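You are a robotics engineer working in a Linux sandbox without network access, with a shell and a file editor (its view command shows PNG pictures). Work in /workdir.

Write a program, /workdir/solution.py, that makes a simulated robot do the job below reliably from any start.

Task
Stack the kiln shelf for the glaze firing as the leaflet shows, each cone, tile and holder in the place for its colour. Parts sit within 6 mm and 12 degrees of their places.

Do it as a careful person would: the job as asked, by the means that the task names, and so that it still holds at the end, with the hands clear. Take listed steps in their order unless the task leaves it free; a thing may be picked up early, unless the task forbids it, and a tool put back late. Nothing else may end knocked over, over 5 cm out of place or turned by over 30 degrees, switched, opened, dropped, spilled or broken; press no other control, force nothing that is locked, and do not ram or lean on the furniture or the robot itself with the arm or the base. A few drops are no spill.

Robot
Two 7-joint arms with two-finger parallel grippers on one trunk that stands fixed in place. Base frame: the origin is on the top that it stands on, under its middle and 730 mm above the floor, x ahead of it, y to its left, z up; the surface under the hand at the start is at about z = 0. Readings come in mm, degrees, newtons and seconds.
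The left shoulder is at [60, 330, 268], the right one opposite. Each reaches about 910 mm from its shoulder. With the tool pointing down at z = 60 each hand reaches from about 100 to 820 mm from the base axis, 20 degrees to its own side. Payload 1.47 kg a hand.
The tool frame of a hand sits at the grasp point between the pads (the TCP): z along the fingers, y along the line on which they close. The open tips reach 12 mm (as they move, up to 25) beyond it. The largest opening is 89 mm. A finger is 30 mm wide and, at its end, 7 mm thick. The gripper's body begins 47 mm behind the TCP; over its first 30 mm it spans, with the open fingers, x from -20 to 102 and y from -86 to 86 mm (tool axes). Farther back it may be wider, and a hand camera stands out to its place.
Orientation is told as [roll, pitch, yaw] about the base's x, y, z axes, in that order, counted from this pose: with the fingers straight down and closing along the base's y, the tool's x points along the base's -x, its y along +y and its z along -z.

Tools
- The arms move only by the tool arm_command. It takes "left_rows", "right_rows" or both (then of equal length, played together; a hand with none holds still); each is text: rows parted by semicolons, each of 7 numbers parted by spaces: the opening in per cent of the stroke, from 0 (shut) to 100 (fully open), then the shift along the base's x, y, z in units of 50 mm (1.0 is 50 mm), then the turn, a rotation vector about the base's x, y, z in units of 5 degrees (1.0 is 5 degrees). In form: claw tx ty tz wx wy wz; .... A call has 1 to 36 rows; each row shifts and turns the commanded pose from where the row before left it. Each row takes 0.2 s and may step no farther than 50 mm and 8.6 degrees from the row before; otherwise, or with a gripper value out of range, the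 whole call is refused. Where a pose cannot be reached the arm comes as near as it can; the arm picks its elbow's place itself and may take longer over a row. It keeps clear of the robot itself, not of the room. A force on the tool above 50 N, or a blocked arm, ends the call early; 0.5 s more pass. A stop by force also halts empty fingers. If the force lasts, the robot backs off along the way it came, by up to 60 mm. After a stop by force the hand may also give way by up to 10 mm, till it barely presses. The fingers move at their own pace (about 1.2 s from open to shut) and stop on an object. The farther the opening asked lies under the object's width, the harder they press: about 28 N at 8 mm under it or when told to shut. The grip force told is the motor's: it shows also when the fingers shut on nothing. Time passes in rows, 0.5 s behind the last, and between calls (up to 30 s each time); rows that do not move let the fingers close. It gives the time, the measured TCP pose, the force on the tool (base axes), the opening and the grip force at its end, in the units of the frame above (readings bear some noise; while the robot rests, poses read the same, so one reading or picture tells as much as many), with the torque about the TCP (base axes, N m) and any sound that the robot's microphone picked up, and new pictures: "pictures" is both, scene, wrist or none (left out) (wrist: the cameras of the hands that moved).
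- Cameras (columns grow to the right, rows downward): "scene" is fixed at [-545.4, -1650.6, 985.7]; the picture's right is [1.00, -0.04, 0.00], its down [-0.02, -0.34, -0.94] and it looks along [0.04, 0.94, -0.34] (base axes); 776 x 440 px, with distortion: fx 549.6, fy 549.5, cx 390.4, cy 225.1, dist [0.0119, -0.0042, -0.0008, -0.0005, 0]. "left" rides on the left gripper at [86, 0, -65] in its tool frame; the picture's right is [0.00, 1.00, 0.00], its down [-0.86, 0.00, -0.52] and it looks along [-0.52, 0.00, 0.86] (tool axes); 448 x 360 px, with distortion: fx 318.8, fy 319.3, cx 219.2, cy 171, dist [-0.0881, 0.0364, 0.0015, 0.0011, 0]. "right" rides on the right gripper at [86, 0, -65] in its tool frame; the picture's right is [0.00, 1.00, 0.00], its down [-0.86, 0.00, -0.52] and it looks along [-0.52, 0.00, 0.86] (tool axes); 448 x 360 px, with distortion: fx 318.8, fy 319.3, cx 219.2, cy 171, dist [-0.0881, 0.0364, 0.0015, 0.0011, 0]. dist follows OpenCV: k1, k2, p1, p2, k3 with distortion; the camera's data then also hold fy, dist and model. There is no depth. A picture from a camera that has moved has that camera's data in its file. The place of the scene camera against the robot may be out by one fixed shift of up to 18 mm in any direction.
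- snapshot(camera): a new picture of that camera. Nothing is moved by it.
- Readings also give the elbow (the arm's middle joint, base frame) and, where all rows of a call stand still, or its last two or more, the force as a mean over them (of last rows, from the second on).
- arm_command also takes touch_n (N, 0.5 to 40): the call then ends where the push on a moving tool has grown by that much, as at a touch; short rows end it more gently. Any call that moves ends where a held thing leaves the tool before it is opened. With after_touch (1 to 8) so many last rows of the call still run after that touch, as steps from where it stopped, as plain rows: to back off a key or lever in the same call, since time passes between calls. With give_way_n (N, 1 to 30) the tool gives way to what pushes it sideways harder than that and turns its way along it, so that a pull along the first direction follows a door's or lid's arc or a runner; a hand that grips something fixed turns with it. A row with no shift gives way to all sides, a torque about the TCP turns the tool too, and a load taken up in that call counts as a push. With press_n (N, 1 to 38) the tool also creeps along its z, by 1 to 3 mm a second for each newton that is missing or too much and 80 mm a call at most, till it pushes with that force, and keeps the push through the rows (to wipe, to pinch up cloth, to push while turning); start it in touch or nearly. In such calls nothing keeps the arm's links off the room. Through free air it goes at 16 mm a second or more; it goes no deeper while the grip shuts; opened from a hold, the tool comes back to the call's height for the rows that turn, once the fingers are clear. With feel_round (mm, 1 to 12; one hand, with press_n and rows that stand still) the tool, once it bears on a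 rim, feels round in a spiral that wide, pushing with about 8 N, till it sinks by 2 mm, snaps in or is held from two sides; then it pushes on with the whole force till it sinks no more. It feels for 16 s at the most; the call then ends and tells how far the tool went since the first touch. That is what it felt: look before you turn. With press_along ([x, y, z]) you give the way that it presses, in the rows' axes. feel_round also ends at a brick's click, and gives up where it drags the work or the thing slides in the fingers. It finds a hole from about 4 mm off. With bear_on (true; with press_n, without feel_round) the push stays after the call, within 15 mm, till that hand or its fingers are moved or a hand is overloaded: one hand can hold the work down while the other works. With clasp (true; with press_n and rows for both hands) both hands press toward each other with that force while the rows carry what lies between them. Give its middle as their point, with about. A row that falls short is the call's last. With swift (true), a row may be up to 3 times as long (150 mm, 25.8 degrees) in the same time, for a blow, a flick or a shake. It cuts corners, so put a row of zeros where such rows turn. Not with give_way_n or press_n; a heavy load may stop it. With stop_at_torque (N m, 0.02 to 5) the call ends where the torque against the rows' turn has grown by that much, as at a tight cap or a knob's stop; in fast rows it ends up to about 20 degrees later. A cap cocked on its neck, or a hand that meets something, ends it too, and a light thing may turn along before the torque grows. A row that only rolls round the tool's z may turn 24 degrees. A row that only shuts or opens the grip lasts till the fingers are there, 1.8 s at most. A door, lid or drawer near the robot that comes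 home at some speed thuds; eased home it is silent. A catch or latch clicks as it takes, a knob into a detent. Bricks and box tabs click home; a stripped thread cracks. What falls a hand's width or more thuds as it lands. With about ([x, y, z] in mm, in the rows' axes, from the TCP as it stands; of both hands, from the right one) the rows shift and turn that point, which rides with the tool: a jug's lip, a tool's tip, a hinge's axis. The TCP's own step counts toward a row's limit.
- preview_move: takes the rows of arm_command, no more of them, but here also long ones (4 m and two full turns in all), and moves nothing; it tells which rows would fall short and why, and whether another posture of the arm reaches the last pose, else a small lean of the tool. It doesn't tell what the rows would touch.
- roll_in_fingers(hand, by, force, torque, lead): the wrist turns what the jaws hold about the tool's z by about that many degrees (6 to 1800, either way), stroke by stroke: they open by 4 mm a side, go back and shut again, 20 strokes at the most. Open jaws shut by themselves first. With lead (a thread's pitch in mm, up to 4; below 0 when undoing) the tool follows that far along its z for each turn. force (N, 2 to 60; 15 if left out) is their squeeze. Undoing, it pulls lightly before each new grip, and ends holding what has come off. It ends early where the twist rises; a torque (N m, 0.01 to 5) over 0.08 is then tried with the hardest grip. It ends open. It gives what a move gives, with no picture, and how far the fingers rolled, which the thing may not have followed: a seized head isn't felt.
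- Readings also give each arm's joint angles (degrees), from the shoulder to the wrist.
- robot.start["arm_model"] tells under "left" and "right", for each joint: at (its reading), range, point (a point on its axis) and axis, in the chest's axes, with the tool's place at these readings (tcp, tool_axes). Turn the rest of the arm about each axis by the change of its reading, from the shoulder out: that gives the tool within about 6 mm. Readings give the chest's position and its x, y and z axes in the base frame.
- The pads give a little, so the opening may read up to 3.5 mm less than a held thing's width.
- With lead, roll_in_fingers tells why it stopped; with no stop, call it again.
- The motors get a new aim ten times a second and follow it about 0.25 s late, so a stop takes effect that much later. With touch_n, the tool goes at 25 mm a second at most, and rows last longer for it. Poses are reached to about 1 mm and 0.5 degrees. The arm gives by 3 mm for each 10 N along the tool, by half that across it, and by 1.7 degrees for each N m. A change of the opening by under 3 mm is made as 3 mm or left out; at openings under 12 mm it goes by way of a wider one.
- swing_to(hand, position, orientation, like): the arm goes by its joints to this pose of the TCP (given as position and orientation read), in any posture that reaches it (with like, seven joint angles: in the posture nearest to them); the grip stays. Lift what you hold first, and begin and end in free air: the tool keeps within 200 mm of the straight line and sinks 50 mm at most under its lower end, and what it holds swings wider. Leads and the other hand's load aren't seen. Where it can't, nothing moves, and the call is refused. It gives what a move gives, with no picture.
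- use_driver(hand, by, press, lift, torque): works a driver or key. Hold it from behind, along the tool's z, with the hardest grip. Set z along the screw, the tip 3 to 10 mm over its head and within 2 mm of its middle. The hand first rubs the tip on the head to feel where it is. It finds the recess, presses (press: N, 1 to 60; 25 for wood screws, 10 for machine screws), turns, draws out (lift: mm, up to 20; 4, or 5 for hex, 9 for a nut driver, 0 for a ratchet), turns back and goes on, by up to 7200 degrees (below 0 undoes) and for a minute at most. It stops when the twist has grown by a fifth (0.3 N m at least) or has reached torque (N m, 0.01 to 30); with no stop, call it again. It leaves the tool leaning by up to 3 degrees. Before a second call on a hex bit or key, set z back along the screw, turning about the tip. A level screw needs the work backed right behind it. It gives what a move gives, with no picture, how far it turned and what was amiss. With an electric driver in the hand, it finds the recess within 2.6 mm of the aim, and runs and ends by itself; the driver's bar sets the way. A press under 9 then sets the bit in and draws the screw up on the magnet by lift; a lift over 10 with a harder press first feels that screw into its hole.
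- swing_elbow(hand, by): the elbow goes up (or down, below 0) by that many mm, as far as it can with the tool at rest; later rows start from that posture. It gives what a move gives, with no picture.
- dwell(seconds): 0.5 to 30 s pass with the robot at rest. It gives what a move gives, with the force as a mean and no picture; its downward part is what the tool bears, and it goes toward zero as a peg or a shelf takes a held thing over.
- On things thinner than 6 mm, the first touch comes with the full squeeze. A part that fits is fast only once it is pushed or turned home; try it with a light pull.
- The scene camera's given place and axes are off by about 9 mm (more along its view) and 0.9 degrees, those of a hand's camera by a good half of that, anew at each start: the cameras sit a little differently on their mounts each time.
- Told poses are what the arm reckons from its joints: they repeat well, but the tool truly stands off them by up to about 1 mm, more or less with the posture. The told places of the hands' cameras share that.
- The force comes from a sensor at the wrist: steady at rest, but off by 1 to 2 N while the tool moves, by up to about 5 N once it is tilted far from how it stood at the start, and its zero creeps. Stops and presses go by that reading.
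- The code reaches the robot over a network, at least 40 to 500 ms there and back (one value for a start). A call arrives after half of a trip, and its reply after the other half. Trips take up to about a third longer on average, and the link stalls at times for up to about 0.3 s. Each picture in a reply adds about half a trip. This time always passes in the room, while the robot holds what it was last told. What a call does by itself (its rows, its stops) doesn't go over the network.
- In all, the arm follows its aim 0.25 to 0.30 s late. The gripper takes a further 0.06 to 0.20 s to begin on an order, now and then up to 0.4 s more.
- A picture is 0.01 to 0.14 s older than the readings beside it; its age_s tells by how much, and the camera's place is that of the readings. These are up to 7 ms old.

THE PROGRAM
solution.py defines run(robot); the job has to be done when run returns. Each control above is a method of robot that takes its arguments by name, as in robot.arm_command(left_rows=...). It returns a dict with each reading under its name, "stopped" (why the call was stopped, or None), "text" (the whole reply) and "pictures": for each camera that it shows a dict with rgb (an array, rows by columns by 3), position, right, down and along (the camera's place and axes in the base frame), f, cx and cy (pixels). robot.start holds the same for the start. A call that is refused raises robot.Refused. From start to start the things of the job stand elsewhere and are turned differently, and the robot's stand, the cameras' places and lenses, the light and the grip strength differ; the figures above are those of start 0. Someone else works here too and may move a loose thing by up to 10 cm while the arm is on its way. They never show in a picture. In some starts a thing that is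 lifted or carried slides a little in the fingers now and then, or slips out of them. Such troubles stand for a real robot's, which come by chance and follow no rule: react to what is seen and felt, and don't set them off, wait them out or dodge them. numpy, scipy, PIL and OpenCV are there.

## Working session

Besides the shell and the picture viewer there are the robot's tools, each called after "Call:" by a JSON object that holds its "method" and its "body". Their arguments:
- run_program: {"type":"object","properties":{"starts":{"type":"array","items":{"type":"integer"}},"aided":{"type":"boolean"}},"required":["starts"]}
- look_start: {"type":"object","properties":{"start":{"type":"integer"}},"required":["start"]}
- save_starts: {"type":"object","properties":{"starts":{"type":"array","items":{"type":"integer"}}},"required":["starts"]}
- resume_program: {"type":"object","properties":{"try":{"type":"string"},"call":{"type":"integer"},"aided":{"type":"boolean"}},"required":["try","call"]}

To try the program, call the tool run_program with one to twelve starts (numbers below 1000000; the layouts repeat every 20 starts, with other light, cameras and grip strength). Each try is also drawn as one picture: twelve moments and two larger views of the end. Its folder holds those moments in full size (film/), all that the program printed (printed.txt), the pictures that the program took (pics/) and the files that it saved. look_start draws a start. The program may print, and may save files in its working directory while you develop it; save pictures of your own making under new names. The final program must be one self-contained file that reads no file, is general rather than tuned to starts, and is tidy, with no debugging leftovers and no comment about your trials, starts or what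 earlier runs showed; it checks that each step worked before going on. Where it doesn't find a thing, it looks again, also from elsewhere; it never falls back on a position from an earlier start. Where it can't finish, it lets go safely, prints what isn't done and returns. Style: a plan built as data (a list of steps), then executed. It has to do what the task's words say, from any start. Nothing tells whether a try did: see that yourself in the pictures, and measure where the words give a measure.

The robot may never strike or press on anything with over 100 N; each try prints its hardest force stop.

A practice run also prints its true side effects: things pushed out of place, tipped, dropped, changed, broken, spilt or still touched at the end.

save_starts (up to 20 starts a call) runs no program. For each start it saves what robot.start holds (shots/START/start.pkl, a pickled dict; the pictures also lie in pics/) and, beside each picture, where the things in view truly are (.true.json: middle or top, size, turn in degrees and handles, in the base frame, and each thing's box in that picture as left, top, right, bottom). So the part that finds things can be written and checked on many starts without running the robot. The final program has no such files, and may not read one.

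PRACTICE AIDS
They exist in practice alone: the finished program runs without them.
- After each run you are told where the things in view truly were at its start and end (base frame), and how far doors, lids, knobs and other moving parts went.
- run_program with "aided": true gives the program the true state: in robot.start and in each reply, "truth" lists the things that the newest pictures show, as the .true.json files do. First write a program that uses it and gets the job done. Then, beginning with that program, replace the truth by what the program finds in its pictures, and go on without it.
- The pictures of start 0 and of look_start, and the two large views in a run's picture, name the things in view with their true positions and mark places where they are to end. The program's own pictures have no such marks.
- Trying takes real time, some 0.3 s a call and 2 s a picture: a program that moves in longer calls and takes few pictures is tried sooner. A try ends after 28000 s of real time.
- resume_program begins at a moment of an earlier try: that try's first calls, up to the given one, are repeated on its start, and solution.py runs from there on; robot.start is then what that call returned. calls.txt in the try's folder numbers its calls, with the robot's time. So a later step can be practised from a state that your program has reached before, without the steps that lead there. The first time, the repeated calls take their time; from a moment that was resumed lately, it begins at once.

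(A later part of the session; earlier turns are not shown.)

```bash
cd /workdir && cat src/a_*.py src/b_*.py src/c_*.py
```

```text
import contextlib
import functools
import itertools
from dataclasses import dataclass, field, replace

import cv2
import numpy as np
from scipy import fft, ndimage
from scipy.spatial import ConvexHull
from scipy.spatial.transform import Rotation

# ---------------------------------------------------------------- poses (4 x 4 matrices, mm and degrees)

X, Y, Z = np.eye(3)
FINGERS_DOWN = np.diag([-1.0, 1.0, -1.0])


def turn(axis, degrees):
    return Rotation.from_rotvec(np.asarray(axis, float) * degrees, degrees=True).as_matrix()


def turn_vector(rotation):
    return Rotation.from_matrix(rotation).as_rotvec(degrees=True)


def pose(position=(0, 0, 0), rotation=None):
    out = np.eye(4)
    out[:3, 3] = position
    if rotation is not None:
        out[:3, :3] = rotation
    return out


def upright(x, y, z, yaw=0.0):
    return pose((x, y, z), turn(Z, yaw))


def twist(six):
    return pose(six[:3], turn(six[3:6], 1.0))


def inverse(frame):
    return pose(-frame[:3, :3].T @ frame[:3, 3], frame[:3, :3].T)


def apply(frame, points):
    return np.asarray(points, float) @ frame[:3, :3].T + frame[:3, 3]


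def shifted(frame, by):
    return pose(by) @ frame


def turned(frame, rotation, about):
    """The frame turned, in the outer axes, about a point of its own."""
    return pose(apply(frame, about), rotation @ frame[:3, :3]) @ pose(-np.asarray(about, float))


def raised(frame, by):
    return shifted(frame, by * Z)


def yaw_of(frame):
    return np.degrees(np.arctan2(frame[1, 0] - frame[0, 1], frame[0, 0] + frame[1, 1]))


def tilt_of(frame):
    return np.degrees(np.arccos(np.clip(frame[2, 2], -1, 1)))


def angle_between(first, second):
    return np.linalg.norm(turn_vector(first[:3, :3] @ second[:3, :3].T))


def distance(first, second):
    return np.linalg.norm(first[:3, 3] - second[:3, 3])


def wrap(degrees, period=360.0):
    return (degrees + period / 2) % period - period / 2


def unit(vectors):
    return vectors / np.maximum(np.linalg.norm(vectors, axis=-1, keepdims=True), 1e-9)


def tool_axes(yaw, pitch=0.0, roll=0.0):
    return Rotation.from_euler("xyz", [roll, pitch, yaw], degrees=True).as_matrix() @ FINGERS_DOWN


# ---------------------------------------------------------------- shapes


class Solid:
    """A convex body, given by its corners."""

    def __init__(self, corners):
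        self.corners = np.asarray(corners, float)
        self.hull = ConvexHull(self.corners)
        planes = np.unique(self.hull.equations.round(5), axis=0)
        self.normals, self.offsets = planes[:, :3], planes[:, 3]
        self.middle = (self.corners.min(axis=0) + self.corners.max(axis=0)) / 2
        self.radius = np.linalg.norm(self.corners - self.middle, axis=1).max()

    def cloud(self):
        """Points all over its faces and edges, at most 5 mm apart."""
        points = []
        for triangle in self.corners[self.hull.simplices]:
            sides = np.linalg.norm(np.roll(triangle, 1, axis=0) - np.roll(triangle, -1, axis=0), axis=1)
            tip, left, right = np.roll(triangle, -sides.argmin(), axis=0)
            foot = np.linspace(left, right, 2 + int(sides.min() / 5))
            points.append(np.linspace(foot, tip, 2 + int(sides.max() / 5)).reshape(-1, 3))
        return np.vstack(points)

    def hides(self, points, eye, grow):
        rays, to_middle = points - eye, self.middle - eye
        beyond = to_middle @ to_middle - (self.radius + 2 * abs(grow)) ** 2
        if not np.any(np.square(rays @ to_middle) > beyond * np.einsum("ij,ij->i", rays, rays)):
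            return np.zeros(len(points), bool)
        start = points @ self.normals.T + self.offsets - grow
        slope = (eye - points) @ self.normals.T
        cross = -start / np.where(np.abs(slope) < 1e-9, 1e-9, slope)
        enter = np.where(slope < 0, cross, 0.0).max(axis=1).clip(0)
        leave = np.where(slope >= 0, cross, 1.0).min(axis=1).clip(None, 1)
        return enter < leave


def cloud_of(solids):
    return np.vstack([solid.cloud for solid in solids])


def block(xs, ys, zs):
    return Solid(list(itertools.product(xs, ys, zs)))


def rectangle(x, y, long, wide):
    return np.array([(x - long / 2, y - wide / 2), (x + long / 2, y - wide / 2),
                     (x + long / 2, y + wide / 2), (x - long / 2, y + wide / 2)])


def at_height(outline, z):
    return np.column_stack([outline, np.full(len(outline), float(z))])


class Shape:
    """Convex solids, points along the edges that a camera can see of them, and points on their skin."""

    def __init__(self, spacing):
        self.spacing = spacing
        self.solids = []
        self.points, self.tangents, self.faces = np.zeros((0, 3)), np.zeros((0, 3)), np.zeros((0, 2, 3))
        self.rounded, self.bare, self.lengths = np.zeros(0, bool), np.zeros(0, bool), np.zeros(0)
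        self.skin, self.skin_normals = np.zeros((0, 3)), np.zeros((0, 3))

    def edge(self, start, end, face, other_face, rounded=False, bare=False):
        """A rounded edge shows only as an outline; a bare one lacks the part's colour."""
        count = max(1, round(np.linalg.norm(end - start) / self.spacing))
        along = (np.arange(count)[:, None] + 0.5) / count
        self.points = np.vstack([self.points, start + along * (end - start)])
        self.tangents = np.vstack([self.tangents, np.tile(unit(end - start), (count, 1))])
        self.faces = np.vstack([self.faces, np.tile([face, other_face], (count, 1, 1))])
        self.rounded = np.append(self.rounded, [rounded] * count)
        self.bare = np.append(self.bare, [bare] * count)
        self.lengths = np.append(self.lengths, [np.linalg.norm(end - start) / count] * count)
        if not bare and not np.allclose(face, other_face):
            for normal, other in ((face, other_face), (other_face, face))[:2 - rounded]:
                inward = unit(np.cross(normal, end - start))
                inward *= -np.sign(inward @ other)
                self.skin = np.vstack([self.skin, start + along * (end - start) + 2.5 * inward])
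                self.skin_normals = np.vstack([self.skin_normals, np.tile(normal, (count, 1))])

    def mark(self, outline, face=Z):
        for start, end in zip(outline, np.roll(outline, -1, axis=0)):
            self.edge(start, end, face, face)

    def prism(self, foot, head, rounded=False, bare=False, with_foot=True):
        """The edges of the body between two outlines that run anticlockwise as seen from the head."""
        axis = unit(head.mean(axis=0) - foot.mean(axis=0))
        sides = unit(np.cross(np.roll(foot, -1, axis=0) - foot, head - foot))
        for k, side in enumerate(sides):
            after = (k + 1) % len(foot)
            self.edge(head[k], head[after], side, axis, bare=bare)
            self.edge(foot[k], head[k], side, sides[k - 1], rounded, bare)
            if with_foot:
                self.edge(foot[k], foot[after], side, -axis, bare=bare)

    def box(self, long, wide, low, high):
        outline = rectangle(0, 0, long, wide)
        self.prism(at_height(outline, low), at_height(outline, high))
        self.solids.append(block((-long / 2, long / 2), (-wide / 2, wide / 2), (low, high)))

    def corners(self):
        return np.vstack([solid.corners for solid in self.solids])

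    def cloud(self):
        return cloud_of(self.solids)

    def visible(self, eye):
        facing = np.einsum("nij,nj->ni", self.faces, unit(eye - self.points))
        shown = np.where(self.rounded, facing[:, 0] * facing[:, 1] < 0, facing.max(axis=1) > 0.08)
        for solid in self.solids:
            shown[shown] = ~solid.hides(self.points[shown], eye, -0.4)
        return shown, facing.min(axis=1) < 0.02


# ---------------------------------------------------------------- the parts
# Each part's origin is under its middle, and its axes are the shelf's when it stands in its place.

BOARD_TOP = 12.0
SHELF_THICK = 12.0
PROP_HEIGHT = 55.0
BAT_THICK = 10.0
SETTER_HEIGHT = 18.0
BRIDGE_X, PROP_Y, SETTER_X = 60.0, 80.0, -55.0
SOCKET_Y = {"pink": 68.0, "yellow": 37.0, "white": 6.0}
SLOT_Y = {"blue": -30.0, "green": -64.0}


def shelf_shape(with_edges):
    shape = Shape(6.0)
    if with_edges:
        shape.box(190, 190, 0, SHELF_THICK)
    else:
        shape.solids.append(block((-95, 95), (-95, 95), (0, SHELF_THICK)))
    for mark in (rectangle(SETTER_X, 0, 47, 172), rectangle(BRIDGE_X, PROP_Y, 58, 26), rectangle(BRIDGE_X, -PROP_Y, 58, 26)):
        shape.mark(at_height(mark, SHELF_THICK + 0.2))
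    shape.skin = at_height(np.array(list(itertools.product((-87, -20, 0, 20), range(-60, 61, 10)))), SHELF_THICK)
    shape.skin_normals = np.tile(Z, (len(shape.skin), 1))
    return shape


def prop_shape():
    shape = Shape(3.0)
    half = np.array([(27.8, -12), (27.8, 12), (16, 12), (16, 8), (-16, 8), (-16, 12)])
    outline = np.vstack([half, -half])
    shape.prism(at_height(outline, 0), at_height(outline, PROP_HEIGHT))
    for xs, ys in (((16, 27.8), (-12, 12)), ((-27.8, -16), (-12, 12)), ((-27, 27), (-8, 8))):
        shape.solids.append(block(xs, ys, (0, PROP_HEIGHT)))
    return shape


def bat_shape():
    shape = Shape(5.0)
    shape.box(57.5, 189.5, 0, BAT_THICK)
    return shape


def setter_shape():
    shape = Shape(3.0)
    shape.box(45, 170, 0, SETTER_HEIGHT)
    for y in SOCKET_Y.values():
        shape.mark(at_height(rectangle(0, y, 16.6, 16.6), SETTER_HEIGHT))
    for y in SLOT_Y.values():
        shape.mark(at_height(rectangle(0, y, 37.6, 7.6), SETTER_HEIGHT))
    return shape


def holder_shape():
    shape = Shape(4.0)
    big = [(27.4, 0), (32.4, 2.5), (35.4, 8), (36.7, 15), (36.7, 22), (34.9, 29), (31.4, 35), (25.9, 39),
           (19.4, 40.3), (12.4, 38.7), (6.9, 34), (3.4, 27.5), (1.9, 20), (2.4, 13), (4.4, 4.5)]
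    small = [(-15.6, 4.5), (-15.6, 14), (-17.1, 20.5), (-21.1, 24.8), (-26.6, 26.2), (-32.1, 24),
             (-35.6, 19.5), (-36.6, 14), (-35.1, 8), (-31.6, 3), (-25.6, 0)]
    slab = [(27.4, 0), (27.4, 4.5), (-25.6, 4.5), (-25.6, 0)]
    big_hole = [(29, 6), (31.9, 15), (31.4, 23), (28.4, 31), (23.4, 35), (18.9, 35.8), (13.4, 34), (8.4, 28), (6.4, 20), (8, 11)]
    small_hole = [(-20.6, 8), (-20.6, 15), (-22.6, 20), (-25.6, 22), (-29.6, 20), (-31.9, 14), (-30.6, 8)]

    def end(profile, x):
        return np.column_stack([np.full(len(profile), float(x)), profile])

    shape.prism(end(big + small, -29.5), end(big + small, 29.5), rounded=True)
    for profile in (big, small, slab):
        shape.solids.append(Solid(np.vstack([end(profile, -29.5), end(profile, 29.5)])))
    for hole, side in itertools.product((big_hole, small_hole), (-1, 1)):
        shape.mark(end(hole, 29.5 * side), X * side)
    return shape


def cone_shape():
    shape = Shape(1.8)
    shape.box(15, 15, 0, 23.5)
    triangle = np.array([(-1, 0), (0.5, -0.866), (0.5, 0.866)])
    foot, tip = at_height(7 * triangle, 23.5), at_height(2.3 * triangle, 66)
    shape.prism(foot, tip, with_foot=False)
    shape.solids.append(Solid(np.vstack([foot, tip])))
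    return shape


def tile_shape():
    shape = Shape(2.0)
    glazed, bare = rectangle(0, 0, 36.3, 6.4), rectangle(0, 0, 36, 6)[::-1]
    shape.prism(at_height(glazed, 18), at_height(glazed, 60))
    shape.prism(at_height(bare, 18), at_height(bare, 0), bare=True, with_foot=False)
    shape.solids.append(block((-18, 18), (-3, 3), (0, 60)))
    return shape


@dataclass(eq=False)
class Hold:
    """Two opposite faces that the jaws can take a part by, in its own axes."""
    across: np.ndarray
    width: float
    low: tuple                  # low and high span what the pads may cover, midway between the faces
    high: tuple
    cost: float = 0.0
    least_area: float = 60.0


@dataclass(eq=False)
class Kind:
    """What a sort of part looks like, how it can lie, and how it is taken."""
    name: str
    shape: Shape
    colour: str
    holds: tuple = ()
    period: float = 360.0       # the turn about its upright after which it is the same again
    sides: tuple = ()           # which of its directions may point up once it has fallen over
    alike: tuple = ()           # moves in its own axes after which it looks much the same
    sunk: float = 0.0           # how deep it stands in its socket or slot
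    patch: float = 0.0          # standing, it is sought as a patch of colour narrower than this; if 0, by its edges
    slack: float = 1.0          # pixels by which its true edges may stray from the shape's

    @property
    def vivid(self):
        return self.colour in ("blue", "green", "pink", "yellow", "red")

    def shaded(self):
        """The same without its colour, which is lost in the shade between the fingers."""
        return replace(self, colour="")

    def middle(self):
        corners = self.shape.corners
        return (corners.min(axis=0) + corners.max(axis=0)) / 2

    def radius(self):
        return np.linalg.norm(self.shape.corners - self.middle, axis=1).max()

    def on_floor(self, rotation):
        at = pose(rotation=rotation) @ pose(-self.middle)
        return raised(at, -self.span(at)[0])

    def rests(self):
        """Its poses on a level floor with its middle over the origin, the standing one first."""
        return [self.on_floor(Rotation.align_vectors([Z], [up])[0].as_matrix()) for up in (Z, *self.sides)]

    def leanings(self):
        """Such poses in which it leans on something."""
        steps = (1, 2, 3) if self.period == 180 or len(self.alike) == 3 else (1, -1, 2, -2, 3, -3)
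        return [self.on_floor(turn(axis, step * min(23, 2000 / np.ptp(self.shape.corners @ np.cross(axis, Z)))))
                for step in steps for axis in (X, Y)]

    def span(self, at):
        """Its lowest and highest height at a pose."""
        heights = apply(at, self.shape.corners)[:, 2]
        return heights.min(), heights.max()

    def levelled(self, at):
        """The pose turned so that the part lies flat on the side that is most nearly down."""
        up = max((*self.sides, *np.eye(3), *-np.eye(3)), key=lambda side: at[2, :3] @ side)
        return turned(at, Rotation.align_vectors([Z], [at[:3, :3] @ up])[0].as_matrix(), self.middle)


def half_turn(axis, about):
    return turned(pose(), turn(axis, 180), about)


SHELF = Kind("shelf", shelf_shape(True), "white", slack=1.6)
SHELF_MARKS = Kind("shelf", shelf_shape(False), "white")
PROP = Kind("prop", prop_shape(), "grey", period=180, sides=(Y, X), alike=(half_turn(X, (0, 0, PROP_HEIGHT / 2)),),
            holds=(Hold(X, 56, (0, -12, 22), (0, 12, 55)),
                   Hold(Y, 24, (16, 0, 22), (28, 0, 55), 2), Hold(Y, 24, (-28, 0, 22), (-16, 0, 55), 2),
                   Hold(Z, 55, (-28, -8, 27.5), (28, 8, 27.5), 4)))
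BAT = Kind("bat", bat_shape(), "tan", period=180, holds=(Hold(X, 58, (0, -32, 0), (0, 32, BAT_THICK)),))
SETTER = Kind("setter", setter_shape(), "red", holds=(Hold(X, 45, (0, -32, 0), (0, 32, SETTER_HEIGHT)),))
HOLDERS = {colour: Kind(f"{colour} holder", holder_shape(), colour, sides=(X, -X, (0, 0.305, -0.952)), patch=130, slack=1.6,
                        holds=(Hold(X, 60, (0, -10, 0), (0, 20, 30)), Hold(Y, 73, (-30, 0, 6), (30, 0, 22), 8, 150)))
           for colour in ("blue", "green")}
CONES = {colour: Kind(f"{colour} cone", cone_shape(), colour, sides=(X,), sunk=9, patch=36,
                      alike=tuple(upright(0, 0, 0, yaw) for yaw in (90, 180, 270)),
                      holds=(Hold(X, 15, (0, -7.5, 0), (0, 7.5, 23.5)), Hold(Y, 15, (-7.5, 0, 0), (7.5, 0, 23.5), 1),
                             Hold(Z, 66, (-4, -4, 33), (4, 4, 33), 12, 64)))
         for colour in SOCKET_Y}
TILES = {colour: Kind(f"{colour} tile", tile_shape(), colour, period=180, sides=(Y,), sunk=11, patch=50,
                      alike=(half_turn(Y, (0, 0, 39)),),
                      holds=(Hold(Y, 6, (-18, 0, 36), (18, 0, 60)), Hold(X, 36, (0, -3, 28), (0, 3, 60), 4, 10),
                             Hold(Z, 60, (-18, -3, 30), (18, 3, 30), 8)))
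         for colour in SLOT_Y}


# ---------------------------------------------------------------- the gripper (tool axes)

STROKE = 88.9
CAMERA_AT = np.array([86.0, 0.0, -65.0])
CAMERA_LOOKS = np.array([-0.5165, 0.0, 0.8563])
LINK = 55.0
PAD_WIDE, PAD_LONG, PALM = 30.0, 36.0, -45.0


def tip_reach(opening):
    """How far the finger tips stand beyond the TCP: they ride on a linkage."""
    return np.sqrt(LINK ** 2 - (opening / 2 - 9) ** 2) - 29.9


def extruded(profile, xs, side=1):
    return Solid([(x, side * y, z) for y, z in profile for x in xs])


def finger_solids(opening, grow=0.0):
    pad, tip = opening / 2, tip_reach(opening)
    knuckle = np.arcsin((pad - 9) / LINK) + np.radians(26.5)
    blade = [(pad, tip + grow), (pad + 7 + grow, tip + grow), (pad + 13 + grow, tip - 12),
             (pad + 26, tip - 42), (pad, tip - 42)]
    links = [(pad, tip - 42), (pad + 26, tip - 42), (pad + 35, tip - 58), (pad, tip - 58), (20, -76), (42, -96),
             (35 + 54 * np.sin(knuckle), -91 + 54 * np.cos(knuckle))]
    return [extruded(profile, (-wide - grow, wide + grow), side)
            for side in (-1, 1) for profile, wide in ((blade, PAD_WIDE / 2), (links, 17))]


def thinned(points, step):
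    return points[np.unique(np.round(points / step), axis=0, return_index=True)[1]]


HAND_BODY = thinned(cloud_of([
    Solid([(x * sx, y * sy, z) for x, y, z in ((26, 50, PALM), (39, 52, -150), (48, 52, -165), (48, 52, -205))
           for sx in (-1, 1) for sy in (-1, 1)]),
    block((-65, 65), (-65, 65), (-205, -290)),
    block((73, 112), (-14, 14), (-62, -98)),
    block((-56, -30), (-17, 17), (-82, -120)),
    Solid([(x, y, z) for x, z in ((35, -112), (35, -128), (80, -84), (80, -100)) for y in (-6, 6)])]), 5)


@functools.lru_cache(maxsize=None)
def hand_cloud(opening):
    """Points all over the fingers, the gripper, its camera and the wrist."""
    return np.vstack([thinned(cloud_of(finger_solids(opening)), 2), HAND_BODY])


# ---------------------------------------------------------------- pictures

OPPONENT = np.array([[0.33, 0.34, 0.33], [1.0, -1.0, 0.0], [0.5, 0.5, -1.0]], np.float32)

# A colour is a streak from light to shade in (log red/green, log blue/green), and the streak's width.
COLOURS = {"blue": ((-0.09, 0.22), (-0.18, 0.50), 0.10), "green": ((-0.22, -0.21), (-0.30, -0.55), 0.14),
           "pink": ((0.30, 0.00), (0.38, -0.08), 0.12), "yellow": ((0.08, -0.48), (0.20, -0.95), 0.12),
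           "red": ((0.41, -0.24), (0.90, -0.80), 0.13), "white": ((0.01, -0.03), (0.05, -0.09), 0.06),
           "grey": ((0.07, -0.13), (0.22, -0.50), 0.08), "tan": ((0.10, -0.21), (0.24, -0.60), 0.08)}
MARK_TINT = (0.10, -0.16)


def colour_match(tint, brightness, colour):
    light, shade, width = (np.float32(value) for value in COLOURS[colour])
    share = ((tint - light) @ (shade - light) / np.square(shade - light).sum()).clip(0, 1)
    off = np.square(tint - light - share[..., None] * (shade - light)).sum(axis=-1)
    return np.exp(-off / width ** 2) * (brightness / 25 - 0.4).clip(0, 1)


@dataclass
class Camera:
    """What is learned about a hand camera: how it truly sits, and its colour cast."""
    mount: np.ndarray = field(default_factory=pose)
    cast: np.ndarray = field(default_factory=lambda: np.zeros(2, np.float32))


class View:
    """One picture of a hand camera."""

    def __init__(self, picture, camera, tool, opening):
        self.camera, self.tool = camera, tool
        axes = np.column_stack([picture["right"], picture["down"], picture["along"]])
        self.told = pose(picture["position"], Rotation.from_matrix(axes).as_matrix())
        self.focal = np.array([picture["f"], picture.get("fy", picture["f"])])
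        self.middle = np.array([picture["cx"], picture["cy"]])
        self.lens = np.array(picture.get("dist", np.zeros(5)), float)
        self.rgb = np.asarray(picture["rgb"], np.float32)
        self.size = np.array(self.rgb.shape[1::-1])
        self.channels = cv2.GaussianBlur(self.rgb @ OPPONENT.T, (0, 0), 0.6)
        logs = np.log(cv2.GaussianBlur(self.rgb, (0, 0), 0.9) + 6)
        self.tint = np.dstack([logs[..., 0] - logs[..., 1], logs[..., 2] - logs[..., 1]])
        self.grain = float(np.median(np.linalg.norm(np.diff(self.channels, axis=1), axis=2)))
        self.fingers = finger_solids(opening + 1.0, grow=2.0)
        self.matches = {}

    @property
    def frame(self):
        return self.told @ self.camera.mount

    @property
    def eye(self):
        return self.frame[:3, 3]

    def project(self, points, frame=None):
        local = apply(inverse(self.frame if frame is None else frame), points)
        flat = local[..., :2] / np.maximum(local[..., 2:], 1e-3)
        x, y = np.clip(flat[..., 0], -1.4, 1.4), np.clip(flat[..., 1], -1.4, 1.4)
        k1, k2, p1, p2, k3 = self.lens
        square = x * x + y * y
        gain = 1 + square * (k1 + square * (k2 + square * k3))
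        bent = np.stack([x * gain + 2 * p1 * x * y + p2 * (square + 2 * x * x),
                         y * gain + p1 * (square + 2 * y * y) + 2 * p2 * x * y], axis=-1)
        return bent * self.focal + self.middle

    def shows(self, points, blockers=()):
        """Which points lie in the picture, behind neither the fingers nor the given things."""
        pixels = self.project(points)
        shown = np.all((pixels > 4) & (pixels < self.size - 5), axis=1)
        own_eye = self.eye
        for solids, frame, grow in self.bodies(blockers):
            local, eye = (points - frame[:3, 3]) @ frame[:3, :3], (own_eye - frame[:3, 3]) @ frame[:3, :3]
            for solid in solids:
                shown[shown] = ~solid.hides(local[shown], eye, grow)
        return shown

    def bodies(self, blockers):
        return [(self.fingers, self.tool, 0.0)] + [(thing.shape.solids, thing.pose, thing.halo) for thing in blockers]

    def covered(self, blockers):
        """A mask of the pixels that the fingers and the given things take up."""
        mask = np.zeros(self.rgb.shape[:2], np.float32)
        for solids, frame, grow in self.bodies(blockers):
            for solid in solids:
                corners = solid.corners + 1.5 * grow * np.sign(solid.corners - solid.middle)
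                cv2.fillConvexPoly(mask, cv2.convexHull(self.project(apply(frame, corners)).round().astype(np.int32)), 1.0)
        return mask

    def likeness(self, colour):
        """How well each pixel matches a colour, from 0 to 1."""
        if colour not in self.matches:
            self.matches[colour] = colour_match(self.tint - self.camera.cast, self.channels[..., 0], colour)
        return self.matches[colour]


def sample(image, pixels):
    """The image at these pixels (rows of them), read between its own."""
    pixels = pixels.astype(np.float32)
    return cv2.remap(image, pixels[..., 0], pixels[..., 1], cv2.INTER_CUBIC, borderMode=cv2.BORDER_REPLICATE)


class Floor:
    """A grid on a level plane, onto which pictures are laid."""

    def __init__(self, low, high, step):
        self.step = step
        self.xy = np.stack(np.meshgrid(np.arange(low[0], high[0], step), np.arange(low[1], high[1], step), indexing="ij"), axis=-1)

    def lay(self, view, image, z, blockers):
        pixels = view.project(np.dstack([self.xy, np.full(self.xy.shape[:2], z)]))
        seen = np.all((pixels > 2) & (pixels < view.size - 3), axis=2)
        return sample(image, pixels), seen & (sample(view.covered(blockers), pixels) < 0.1)

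    def peaks(self, score, count, apart):
        score, cells = score.copy(), []
        for _ in range(count):
            cell = np.unravel_index(score.argmax(), score.shape)
            if score[cell] <= 0:
                break
            cells.append(cell)
            score[np.linalg.norm(self.xy - self.xy[cell], axis=2) < apart] = 0
        return cells
```

```bash
cd /workdir && cat src/d_*.py src/e_*.py
```

```text
# ---------------------------------------------------------------- fitting shapes to pictures

DOUBTFUL, LIKELY, FAIR, SURE = 0.3, 0.45, 0.56, 0.68      # grades of agreement between a pose and the pictures

# How far a fit may shift a part along x, y, z and turn it about them.
LEVEL = (30, 30, 0.01, 0.01, 0.01, 30)
TIPPED = (30, 30, 4, 8, 8, 30)


@dataclass
class Trace:
    """Edge points of a shape, and where a picture shows an edge near each."""
    view: View
    points: np.ndarray
    pixels: np.ndarray
    normals: np.ndarray
    offsets: np.ndarray
    lengths: np.ndarray
    found: np.ndarray
    ways: np.ndarray            # the axis of the shape along which each edge mainly runs
    zoom: float                 # by how much all allowances in pixels are widened, as the camera is so near

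    def misses(self, at, frame=None):
        return ((self.view.project(apply(at, self.points), frame) - self.pixels) * self.normals).sum(axis=1) - self.offsets

    def met(self, kind):
        """How well each point lies on an edge of the picture, from 0 to 1."""
        return self.found * np.exp(-(self.offsets / (kind.slack * self.zoom)) ** 2)


def trace(view, kind, at, reach, blockers=(), by_colour=False):
    """Looks across each visible edge for the nearest strong step; by_colour, for the end of the part's colour."""
    shape, eye = kind.shape, apply(inverse(at), view.eye)
    shown, outline = shape.visible(eye)
    index = np.flatnonzero(shown & outline & ~shape.bare if by_colour else shown)
    index = index[view.shows(apply(at, shape.points[index]), blockers)]
    points, outline = shape.points[index], outline[index]
    across = unit(np.cross(shape.tangents[index], eye - points))
    across *= np.where((across * shape.faces[index].sum(axis=1)).sum(axis=1) < 0, -1, 1)[:, None]
    beside = points + 1.5 * across
    for solid in shape.solids:
        outline &= ~solid.hides(2 * beside - eye, eye, 0.0)
    pixels = view.project(apply(at, points))
    along = view.project(apply(at, points + shape.tangents[index])) - pixels
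    outward = view.project(apply(at, points + across)) - pixels
    lengths = np.linalg.norm(along, axis=1) / np.maximum(np.linalg.norm(outward, axis=1), 1e-6) * shape.lengths[index]
    keep = (outline | (not by_colour)) & (lengths > 0.3 * shape.lengths[index])
    if not keep.any():
        return None
    index, points, pixels, along = index[keep], points[keep], pixels[keep], unit(along[keep])
    lengths = lengths[keep] * np.where(shape.bare[index], 0.4, 1.0)
    normals = along[:, ::-1] * [-1, 1]
    normals *= np.sign((normals * outward[keep]).sum(axis=1))[:, None]

    zoom = max(1.0, 200 / np.linalg.norm(eye - kind.middle))
    reach = round(reach * zoom)
    steps = np.arange(-reach - 2, reach + 2.1, 0.5)
    line = pixels[:, None] + steps[:, None] * normals[:, None]
    if by_colour:
        profile = sample(view.likeness(kind.colour), line)
        slope, least = profile[:, 2:-4] - profile[:, 4:-2], 0.08
    else:
        profile = sum(sample(view.channels, line + aside * along[:, None]) for aside in (-1.3, 0, 1.3)) / 3
        slope, least = np.linalg.norm(profile[:, 2:-4] - profile[:, 4:-2], axis=2), 1.2 + 1.2 * view.grain
    peak = (slope[:, 1:-1] >= slope[:, 2:]) & (slope[:, 1:-1] > slope[:, :-2]) & (slope[:, 1:-1] > least)
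    merit = peak * np.sqrt(slope[:, 1:-1].clip(0)) * np.exp(-(steps[4:-4] / reach) ** 2)
    if kind.vivid and not by_colour:
        match = sample(view.likeness(kind.colour), line)
        merit *= (np.maximum(match[:, :-8], match[:, 8:]) > 0.3) | shape.bare[index, None]
    best, each = merit.argmax(axis=1) + 1, np.arange(len(points))
    before, top, after = (slope[each, best + k] for k in (-1, 0, 1))
    offsets = steps[best + 3] + np.clip(0.25 * (before - after) / np.minimum(before - 2 * top + after, -1e-6), -0.5, 0.5)
    return Trace(view, points, pixels, normals, offsets, lengths, merit.max(axis=1) > 0,
                 np.abs(shape.tangents[index]).argmax(axis=1), zoom)


def traces(views, kind, at, reach, blockers=(), by_colour=False):
    return [t for t in (trace(view, kind, at, reach, blockers, by_colour) for view in views) if t is not None]


def solve(misses, start, weights, spread, scale):
    """Robust least squares on misses in pixels, with each unknown drawn toward zero by its spread."""
    x, prior = np.array(start, float), np.diag(1 / np.square(np.asarray(spread, float)))
    base = misses(x)
    slopes = np.column_stack([(misses(x + nudge) - base) / 0.05 for nudge in 0.05 * np.eye(len(x))])
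    step = np.zeros(len(x))
    for _ in range(5):
        weighted = slopes.T * (weights / (1 + ((base + slopes @ step) / scale) ** 2) ** 2)
        step = -np.linalg.solve(weighted @ slopes + prior, weighted @ base + prior @ x)
    return x + step


def fit(kind, start, views, spread, reaches=(5, 3, 2), blockers=(), by_colour=False, pivot=None):
    """The pose near start at which the shape's edges lie on those of the pictures."""
    pivot = pose(apply(start, kind.middle)) if pivot is None else pivot
    local, x = inverse(pivot) @ start, np.zeros(6)
    for reach in reaches:
        seen = traces(views, kind, pivot @ twist(x) @ local, reach, blockers, by_colour)
        if not seen:
            break
        weights = np.concatenate([t.found * t.lengths / max(t.lengths.sum(), 40 * kind.shape.spacing) for t in seen]) * 40
        x = solve(lambda y: np.concatenate([t.misses(pivot @ twist(y) @ local) / t.zoom for t in seen]),
                  x, weights, spread, 0.7 * reach)
    return pivot @ twist(x) @ local


def skin_match(kind, at, views, blockers=()):
    """How far a part's visible skin has the part's colour in the pictures, from 0 to 1."""
    matches = []
    for view in views:
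        facing = (kind.shape.skin_normals @ at[:3, :3].T * unit(view.eye - apply(at, kind.shape.skin))).sum(axis=1) > 0.2
        skin = apply(at, kind.shape.skin[facing])
        skin = skin[view.shows(skin, blockers)]
        if len(skin):
            matches.append(sample(view.likeness(kind.colour), view.project(skin)[None])[0])
    return min(1.0, np.concatenate(matches).mean() / 0.45) if matches else 0.0


def agreement(kind, at, views, blockers=(), unseen=0.0):
    """How far the pictures bear out a pose, from 0 to 1; unseen where they show too little of the part."""
    seen = traces(views, kind, at, 2, blockers)
    shown = sum((np.bincount(t.ways, t.lengths, 3) for t in seen), np.zeros(3))
    if shown.sum() < min(0.12 * kind.shape.lengths.sum(), 80 * len(views)):
        return unseen
    met = sum(np.bincount(t.ways, t.lengths * t.met(kind), 3) for t in seen)
    edges = met.sum() / shown.sum()
    weakest = ((met + 10 * edges) / (shown + 10))[:2].min()
    return min(edges, weakest + 0.2) * (skin_match(kind, at, views, blockers) if kind.colour else 1.0)


def refit(kind, at, views, blockers, spread):
    """The agreement (None where too little shows) and the pose, made exact; a little aside if the pictures clearly ask for that."""
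    def fitted(start, allowed):
        moved = fit(kind, start, views, allowed, (6, 4, 2, 2), blockers)
        return agreement(kind, moved, views, blockers, None), moved

    score, near = fitted(at, spread)
    if score is not None and score < FAIR:
        aside = [fitted(shifted(at, turn(Z, yaw_of(at)) @ (x, y, 0)), LEVEL) for x in (0, -6, 6) for y in (0, -6, 6)]
        far_score, far = max(aside, key=lambda result: (result[0] or 0) - (distance(result[1], at) + angle_between(result[1], at)) / 200)
        if (far_score or 0) > max(score + 0.15, FAIR):
            return far_score, far
    return score, near


# ---------------------------------------------------------------- searching pictures for a part


def edge_grain(kind, views, floor, z, blockers):
    """Which way edges at height z run in all the pictures, and how clearly: a complex number for each cell."""
    grain, cover = np.zeros(floor.xy.shape[:2], np.complex64), np.zeros(floor.xy.shape[:2], np.float32)
    for view in views:
        laid, seen = floor.lay(view, view.channels, z, blockers)
        slope = (np.square(cv2.Sobel(laid, -1, 0, 1) + 1j * cv2.Sobel(laid, -1, 1, 0)) / 64).sum(axis=2)
        if kind.vivid:
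            slope *= cv2.dilate(floor.lay(view, view.likeness(kind.colour), z, ())[0], np.ones((3, 3))) > 0.3
        grain += seen * slope / (np.abs(slope) + (1.5 + view.grain) ** 2)
        cover += seen
    return ndimage.gaussian_filter(grain / (np.maximum(cover, 1) + 0.25), 0.7)


def search_by_top(kind, rest, views, floor, count, blockers=()):
    """Poses at which the edges of a part's upper faces, lying as in rest, match the pictures; layer by layer."""
    shape = kind.shape
    on_top = ((shape.faces @ rest[2, :3]).max(axis=1) > 0.4) & ~shape.bare
    points, tangents = apply(rest, shape.points[on_top]), shape.tangents[on_top] @ rest[:2, :3].T @ [1, 1j]
    heights, points = points[:, 2], points[:, :2] @ [1, 1j]
    depths = (heights.max() - heights) // 9
    layers = [(depths == depth, fft.fft2(edge_grain(kind, views, floor, heights[depths == depth].mean(), blockers)))
              for depth in np.unique(depths)]
    best, best_yaw = np.zeros(floor.xy.shape[:2]), np.zeros(floor.xy.shape[:2])
    for yaw in np.arange(0, 360, np.degrees(1.5 * floor.step / np.abs(points).max())):
        spin, spectrum = np.exp(1j * np.radians(yaw)), 0
        cells = points * spin / floor.step
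        rows, columns = np.rint([cells.real, cells.imag]).astype(int) % np.array(best.shape)[:, None]
        for layer, grain in layers:
            stencil = np.zeros_like(grain)
            np.add.at(stencil, (rows[layer], columns[layer]), -(tangents[layer] * spin) ** 2 / len(points))
            spectrum += grain * fft.fft2(stencil).conj()
        score = fft.ifft2(spectrum).real
        best_yaw[score > best] = yaw
        best = np.maximum(best, score)
    return [upright(*floor.xy[cell], 0, best_yaw[cell]) @ rest for cell in floor.peaks(best, count, 12)]


def search_by_colour(kind, z, views, floor, count, blockers=()):
    """Places at height z where all pictures show a patch of the part's colour and about its size."""
    disc = cv2.getStructuringElement(cv2.MORPH_ELLIPSE, (int(kind.patch / floor.step) | 1,) * 2)
    total, cover = np.zeros(floor.xy.shape[:2], np.float32), np.zeros(floor.xy.shape[:2], np.float32)
    for view in views:
        laid, seen = floor.lay(view, view.likeness(kind.colour), z, blockers)
        total += seen * cv2.morphologyEx(laid.clip(0, 1), cv2.MORPH_TOPHAT, disc)
        cover += seen
    score = ndimage.gaussian_filter((total / (cover + 1)) ** 2, kind.patch / 8 / floor.step)
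    return [floor.xy[cell] for cell in floor.peaks(score - 0.01, count, kind.patch / 3)]


def nearest_views(views, point, blockers, count=5):
    showing = [view for view in views if view.shows(point[None], blockers)[0]]
    return sorted(showing, key=lambda view: np.linalg.norm(view.eye - point))[:count]


def best_fits(kind, tries, views, spread, blockers, keep=4):
    """The most promising of some rough poses, fitted, with their agreement; the best first."""
    if kind.patch and kind.vivid:
        tries = [fit(kind, at, views[:3], spread, (kind.patch // 8 + 4, 8, 4), blockers, by_colour=True) for at in tries]
    results = []
    for at in sorted(tries, key=lambda at: -agreement(kind, at, views[:3], blockers))[:keep]:
        for reaches in ((5, 4, 3), (4, 3, 2)):
            at = fit(kind, at, views, spread, reaches, blockers)
        results.append((agreement(kind, at, views, blockers), at))
    return sorted(results, key=lambda result: -result[0])


def locate(kind, rest, views, floor, spread, blockers, count=4):
    """Poses that a part, lying about as in rest, may have on the floor's grid, with their agreement."""
    if kind.patch and (tilt_of(rest) < 1 or kind.shape.rounded.any()):
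        starts = [[upright(*xy, 0, yaw) @ rest for yaw in np.arange(0, kind.period, 45)]
                  for xy in search_by_colour(kind, apply(rest, kind.middle)[2], views, floor, count, blockers)]
    else:
        starts = [[at] for at in search_by_top(kind, rest, views, floor, count, blockers)]
    results = []
    for tries in starts:
        near = nearest_views(views, apply(tries[0], kind.middle), blockers)
        if not near or skin_match(kind, tries[0], near, blockers) < 0.25:
            continue
        fits = best_fits(kind, tries, near, spread, blockers)
        if spread is TIPPED and fits[0][0] > 0.3:
            tipped = [turned(at, turn(turn(Z, way) @ X, 16), kind.middle) for _, at in fits[:2] for way in range(0, 360, 90)]
            fits += best_fits(kind, tipped, near, spread, blockers, 2)
        results += fits
        if max(score for score, _ in results) > SURE:
            break
    return results


def calibrate(camera, views, sightings):
    """Finds how a hand camera truly sits, from its views of the shelf's marks. Gives the shelf's pose.

    The sightings are those views in which the shelf was found, each with the pose that fits it alone.
    Each view may be shifted a little, since the arm stands off its readings by up to a millimetre.
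    """
    start = upright(*sightings[0][1][:2, 3], BOARD_TOP, yaw_of(sightings[0][1]))
    seen = [t for view, at in sightings for t in traces([view], SHELF_MARKS, at, 2)]
    x = np.zeros(12 + 3 * len(views))
    spread = [6, 6, 8, 0.6, 0.6, 0.6, 50, 50, 0.3, 0.02, 0.02, 20] + [0.25] * 3 * len(views)

    def misses(y):
        shifts = dict(zip(views, y[12:].reshape(-1, 3)))
        return np.concatenate([t.misses(start @ twist(y[6:12]), shifted(t.view.told, shifts[t.view]) @ twist(y[:6])) for t in seen])

    for scale, reach in ((40, 0), (10, 0), (3, 6), (3, 4), (1.5, 3), (1.0, 3), (1.0, 0)):
        x = solve(misses, x, np.concatenate([t.found for t in seen]), spread, scale)
        camera.mount, shelf = twist(x[:6]), start @ twist(x[6:12])
        if reach:
            seen = traces(views, SHELF_MARKS, shelf, reach)
    mark = apply(shelf, [(SETTER_X + dx, dy, SHELF_THICK) for dx in (-15, 0, 15) for dy in range(-70, 71, 10)])
    tints = np.vstack([sample(view.tint, view.project(mark)[None])[0][view.shows(mark)] for view in views])
    camera.cast = np.median(tints, axis=0) - np.float32(MARK_TINT)
    for view in views:
        view.matches.clear()
    return shelf


# ---------------------------------------------------------------- the arms

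SIDES = {"left": 1, "right": -1}
WRIST = 247.0                   # from the TCP back to the wrist's joints
HOPELESS = 150.0                # the strain of a pose that is not worth trying
MOST_ROWS = 36


class Trouble(Exception):
    """A move or a check that did not come out as it should."""


def heading(frame):
    """The yaw of a tool pose, and the lean that is left when the yaw is taken out."""
    spin = Rotation.from_matrix(frame[:3, :3] @ FINGERS_DOWN).as_quat(canonical=True)
    yaw = np.degrees(2 * np.arctan2(spin[2], spin[3]))
    return yaw, turn_vector(turn(Z, -yaw) @ frame[:3, :3] @ FINGERS_DOWN)


def camera_pose(target, away, yaw, pitch):
    """The tool pose from which the hand camera looks at a point."""
    axes = tool_axes(yaw, pitch)
    return pose(np.asarray(target) - axes @ (CAMERA_LOOKS * away + CAMERA_AT), axes)


class Arm:
    def __init__(self, robot, name):
        self.robot, self.name, self.side = robot, name, SIDES[name]
        self.shoulder = np.array(robot.start["chest position"]) + robot.start["arm_model"][name]["point"][0]
        self.camera = Camera()
        self.reply = robot.start
        self.aim = self.tool
        self.asked_opening = STROKE
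        self.grip = None                            # how it holds a part, while it does
        self.seat, self.load_at = None, None        # the part in the tool's axes: as taken or last slid, and as last seen

    @property
    def tool(self):
        roll, pitch, yaw = self.reply[f"{self.name}_orientation"]
        return pose(self.reply[f"{self.name}_position"], tool_axes(yaw, pitch, roll))

    @property
    def opening(self):
        return self.reply[f"{self.name}_gripper_width"]

    @property
    def joints(self):
        return self.reply[f"{self.name}_joint angles"]

    @property
    def load(self):
        return self.tool @ self.load_at

    @property
    def pinches(self):
        return self.opening > self.asked_opening + 1.5

    def holds(self, width):
        return -4.0 < self.opening - width < 2.0

    def bearing(self, frame):
        out = frame[:3, 3] - self.shoulder
        return np.degrees(np.arctan2(out[1], out[0]))

    def winding(self, frame):
        """About how far the wrist is wound at a pose, 0 to 360 degrees; both ends are its stops."""
        return self.side * (heading(frame)[0] - self.bearing(frame)) % 360

    def strain(self, tool):
        """A cost for poses that lean, wind the wrist near its stops, lie far out or come close to either shoulder."""
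        wrist = tool[:3, 3] - WRIST * tool[:3, 2]
        own, other = (np.linalg.norm((wrist - self.shoulder * (1, side, 1))[:2]) for side in (1, -1))
        wound, lean = abs(self.winding(tool) - 180), 180 - tilt_of(tool)
        if wound > 165 or not 140 < own < 730 or other < 150:
            return HOPELESS
        return (lean / (7 if tool[2, 0] < -0.1 else 10) + max(0.0, wound - 125) / 6
                + max(0.0, own - 480) / 50 + max(0.0, 240 - own) / 4 + max(0.0, 240 - other) / 8)

    def route(self, goals, step, swivel):
        """Poses along straight lines through the goals, turning the way round that the wrist can."""
        points, start = [], self.aim
        by_joint = self.joints[6] + 180
        wound = by_joint + wrap(self.winding(start) - by_joint)
        for end in goals:
            (yaw, lean), (end_yaw, end_lean) = heading(start), heading(end)
            swept = self.bearing(end) - self.bearing(start)
            swing = wrap(end_yaw - yaw)
            if abs(swing) > 15 or abs(swept) > 15:
                swing = self.side * (self.winding(end) - wound) + swept
            wound += self.side * (swing - swept)
            angle = abs(swing) + np.linalg.norm(end_lean - lean)
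            count = int(np.ceil(max(distance(start, end) / step, angle / swivel, 0.5)))
            for share in np.arange(1, count + 1) / count:
                points.append(pose(start[:3, 3] + share * (end[:3, 3] - start[:3, 3]),
                                   turn(Z, yaw + share * swing) @ turn(lean + share * (end_lean - lean), 1.0) @ FINGERS_DOWN))
            start = end
        return points

    def rows(self, goals, step, swivel):
        points = [self.aim] + self.route(goals, step, swivel)
        return [np.r_[(end[:3, 3] - start[:3, 3]) / 50, turn_vector(end[:3, :3] @ start[:3, :3].T) / 5]
                for start, end in zip(points, points[1:])]

    def as_text(self, rows):
        claw = np.clip(100 * self.asked_opening / STROKE, 0, 100)
        return {f"{self.name}_rows": ";".join(" ".join(f"{v:.5f}" for v in (claw, *row)) for row in rows)}

    def can_reach(self, *goals):
        try:
            return "fall short" not in self.robot.preview_move(**self.as_text(self.rows(goals, 160.0, 60.0)))["text"]
        except self.robot.Refused:
            return False

    def move(self, *goals, step=40.0, swivel=8.0, opening=None, picture=False, **guard):
        """Goes through the poses in straight lines, as near as it can. Gives whether a touch ended the move."""
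        if opening is not None:
            self.asked_opening = opening
        rows = self.rows(goals, step, swivel) + [np.zeros(6)] * (picture or not goals)
        for first in range(0, len(rows), MOST_ROWS):
            last = first + MOST_ROWS >= len(rows)
            self.reply = self.robot.arm_command(**self.as_text(rows[first:first + MOST_ROWS]), **guard,
                                                **({"pictures": "wrist"} if picture and last else {}))
            if self.reply["stopped"]:
                self.aim = self.tool
                if guard and "as much as was asked" in self.reply["stopped"]:
                    return True
                raise Trouble(f"the {self.name} arm {self.reply['stopped']}")
        if goals and (distance(goals[-1], self.tool) > 2.0 or angle_between(goals[-1], self.tool) > 1.5):
            self.aim = self.tool
        elif goals:
            self.aim = shifted(goals[-1], 0.2 * (self.tool[:3, 3] - goals[-1][:3, 3]))
        return False

    def go(self, *goals, **how):
        """A move that has to arrive."""
        if self.move(*goals, **how):
            raise Trouble(f"the {self.name} hand touched something on its way")
        if distance(goals[-1], self.tool) > 5 or angle_between(goals[-1], self.tool) > 4:
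            raise Trouble(f"the {self.name} arm fell short")

    def feel_round(self):
        """Rubs a load round on a rim, till it sinks into the hole or the search is given up."""
        with contextlib.suppress(Trouble):
            self.move(press_n=6, feel_round=4, press_along=[0, 0, -1], picture=True)
        self.aim = self.tool

    def swing(self, goal):
        """Goes by the joints to a pose with the fingers down, in the posture with the elbow straight up."""
        like = [-self.side * self.bearing(goal), -45, 0, 135, 0, 85, self.winding(goal) - 180]
        with contextlib.suppress(self.robot.Refused):
            self.reply = self.robot.swing_to(hand=self.name, position=list(goal[:3, 3]),
                                             orientation=[0, 0, heading(goal)[0]], like=like)
            self.aim = self.tool

    def view(self):
        if self.name not in self.reply.get("pictures", {}):
            self.move(picture=True)
        return View(self.reply["pictures"][self.name], self.camera, self.tool, self.opening)
```

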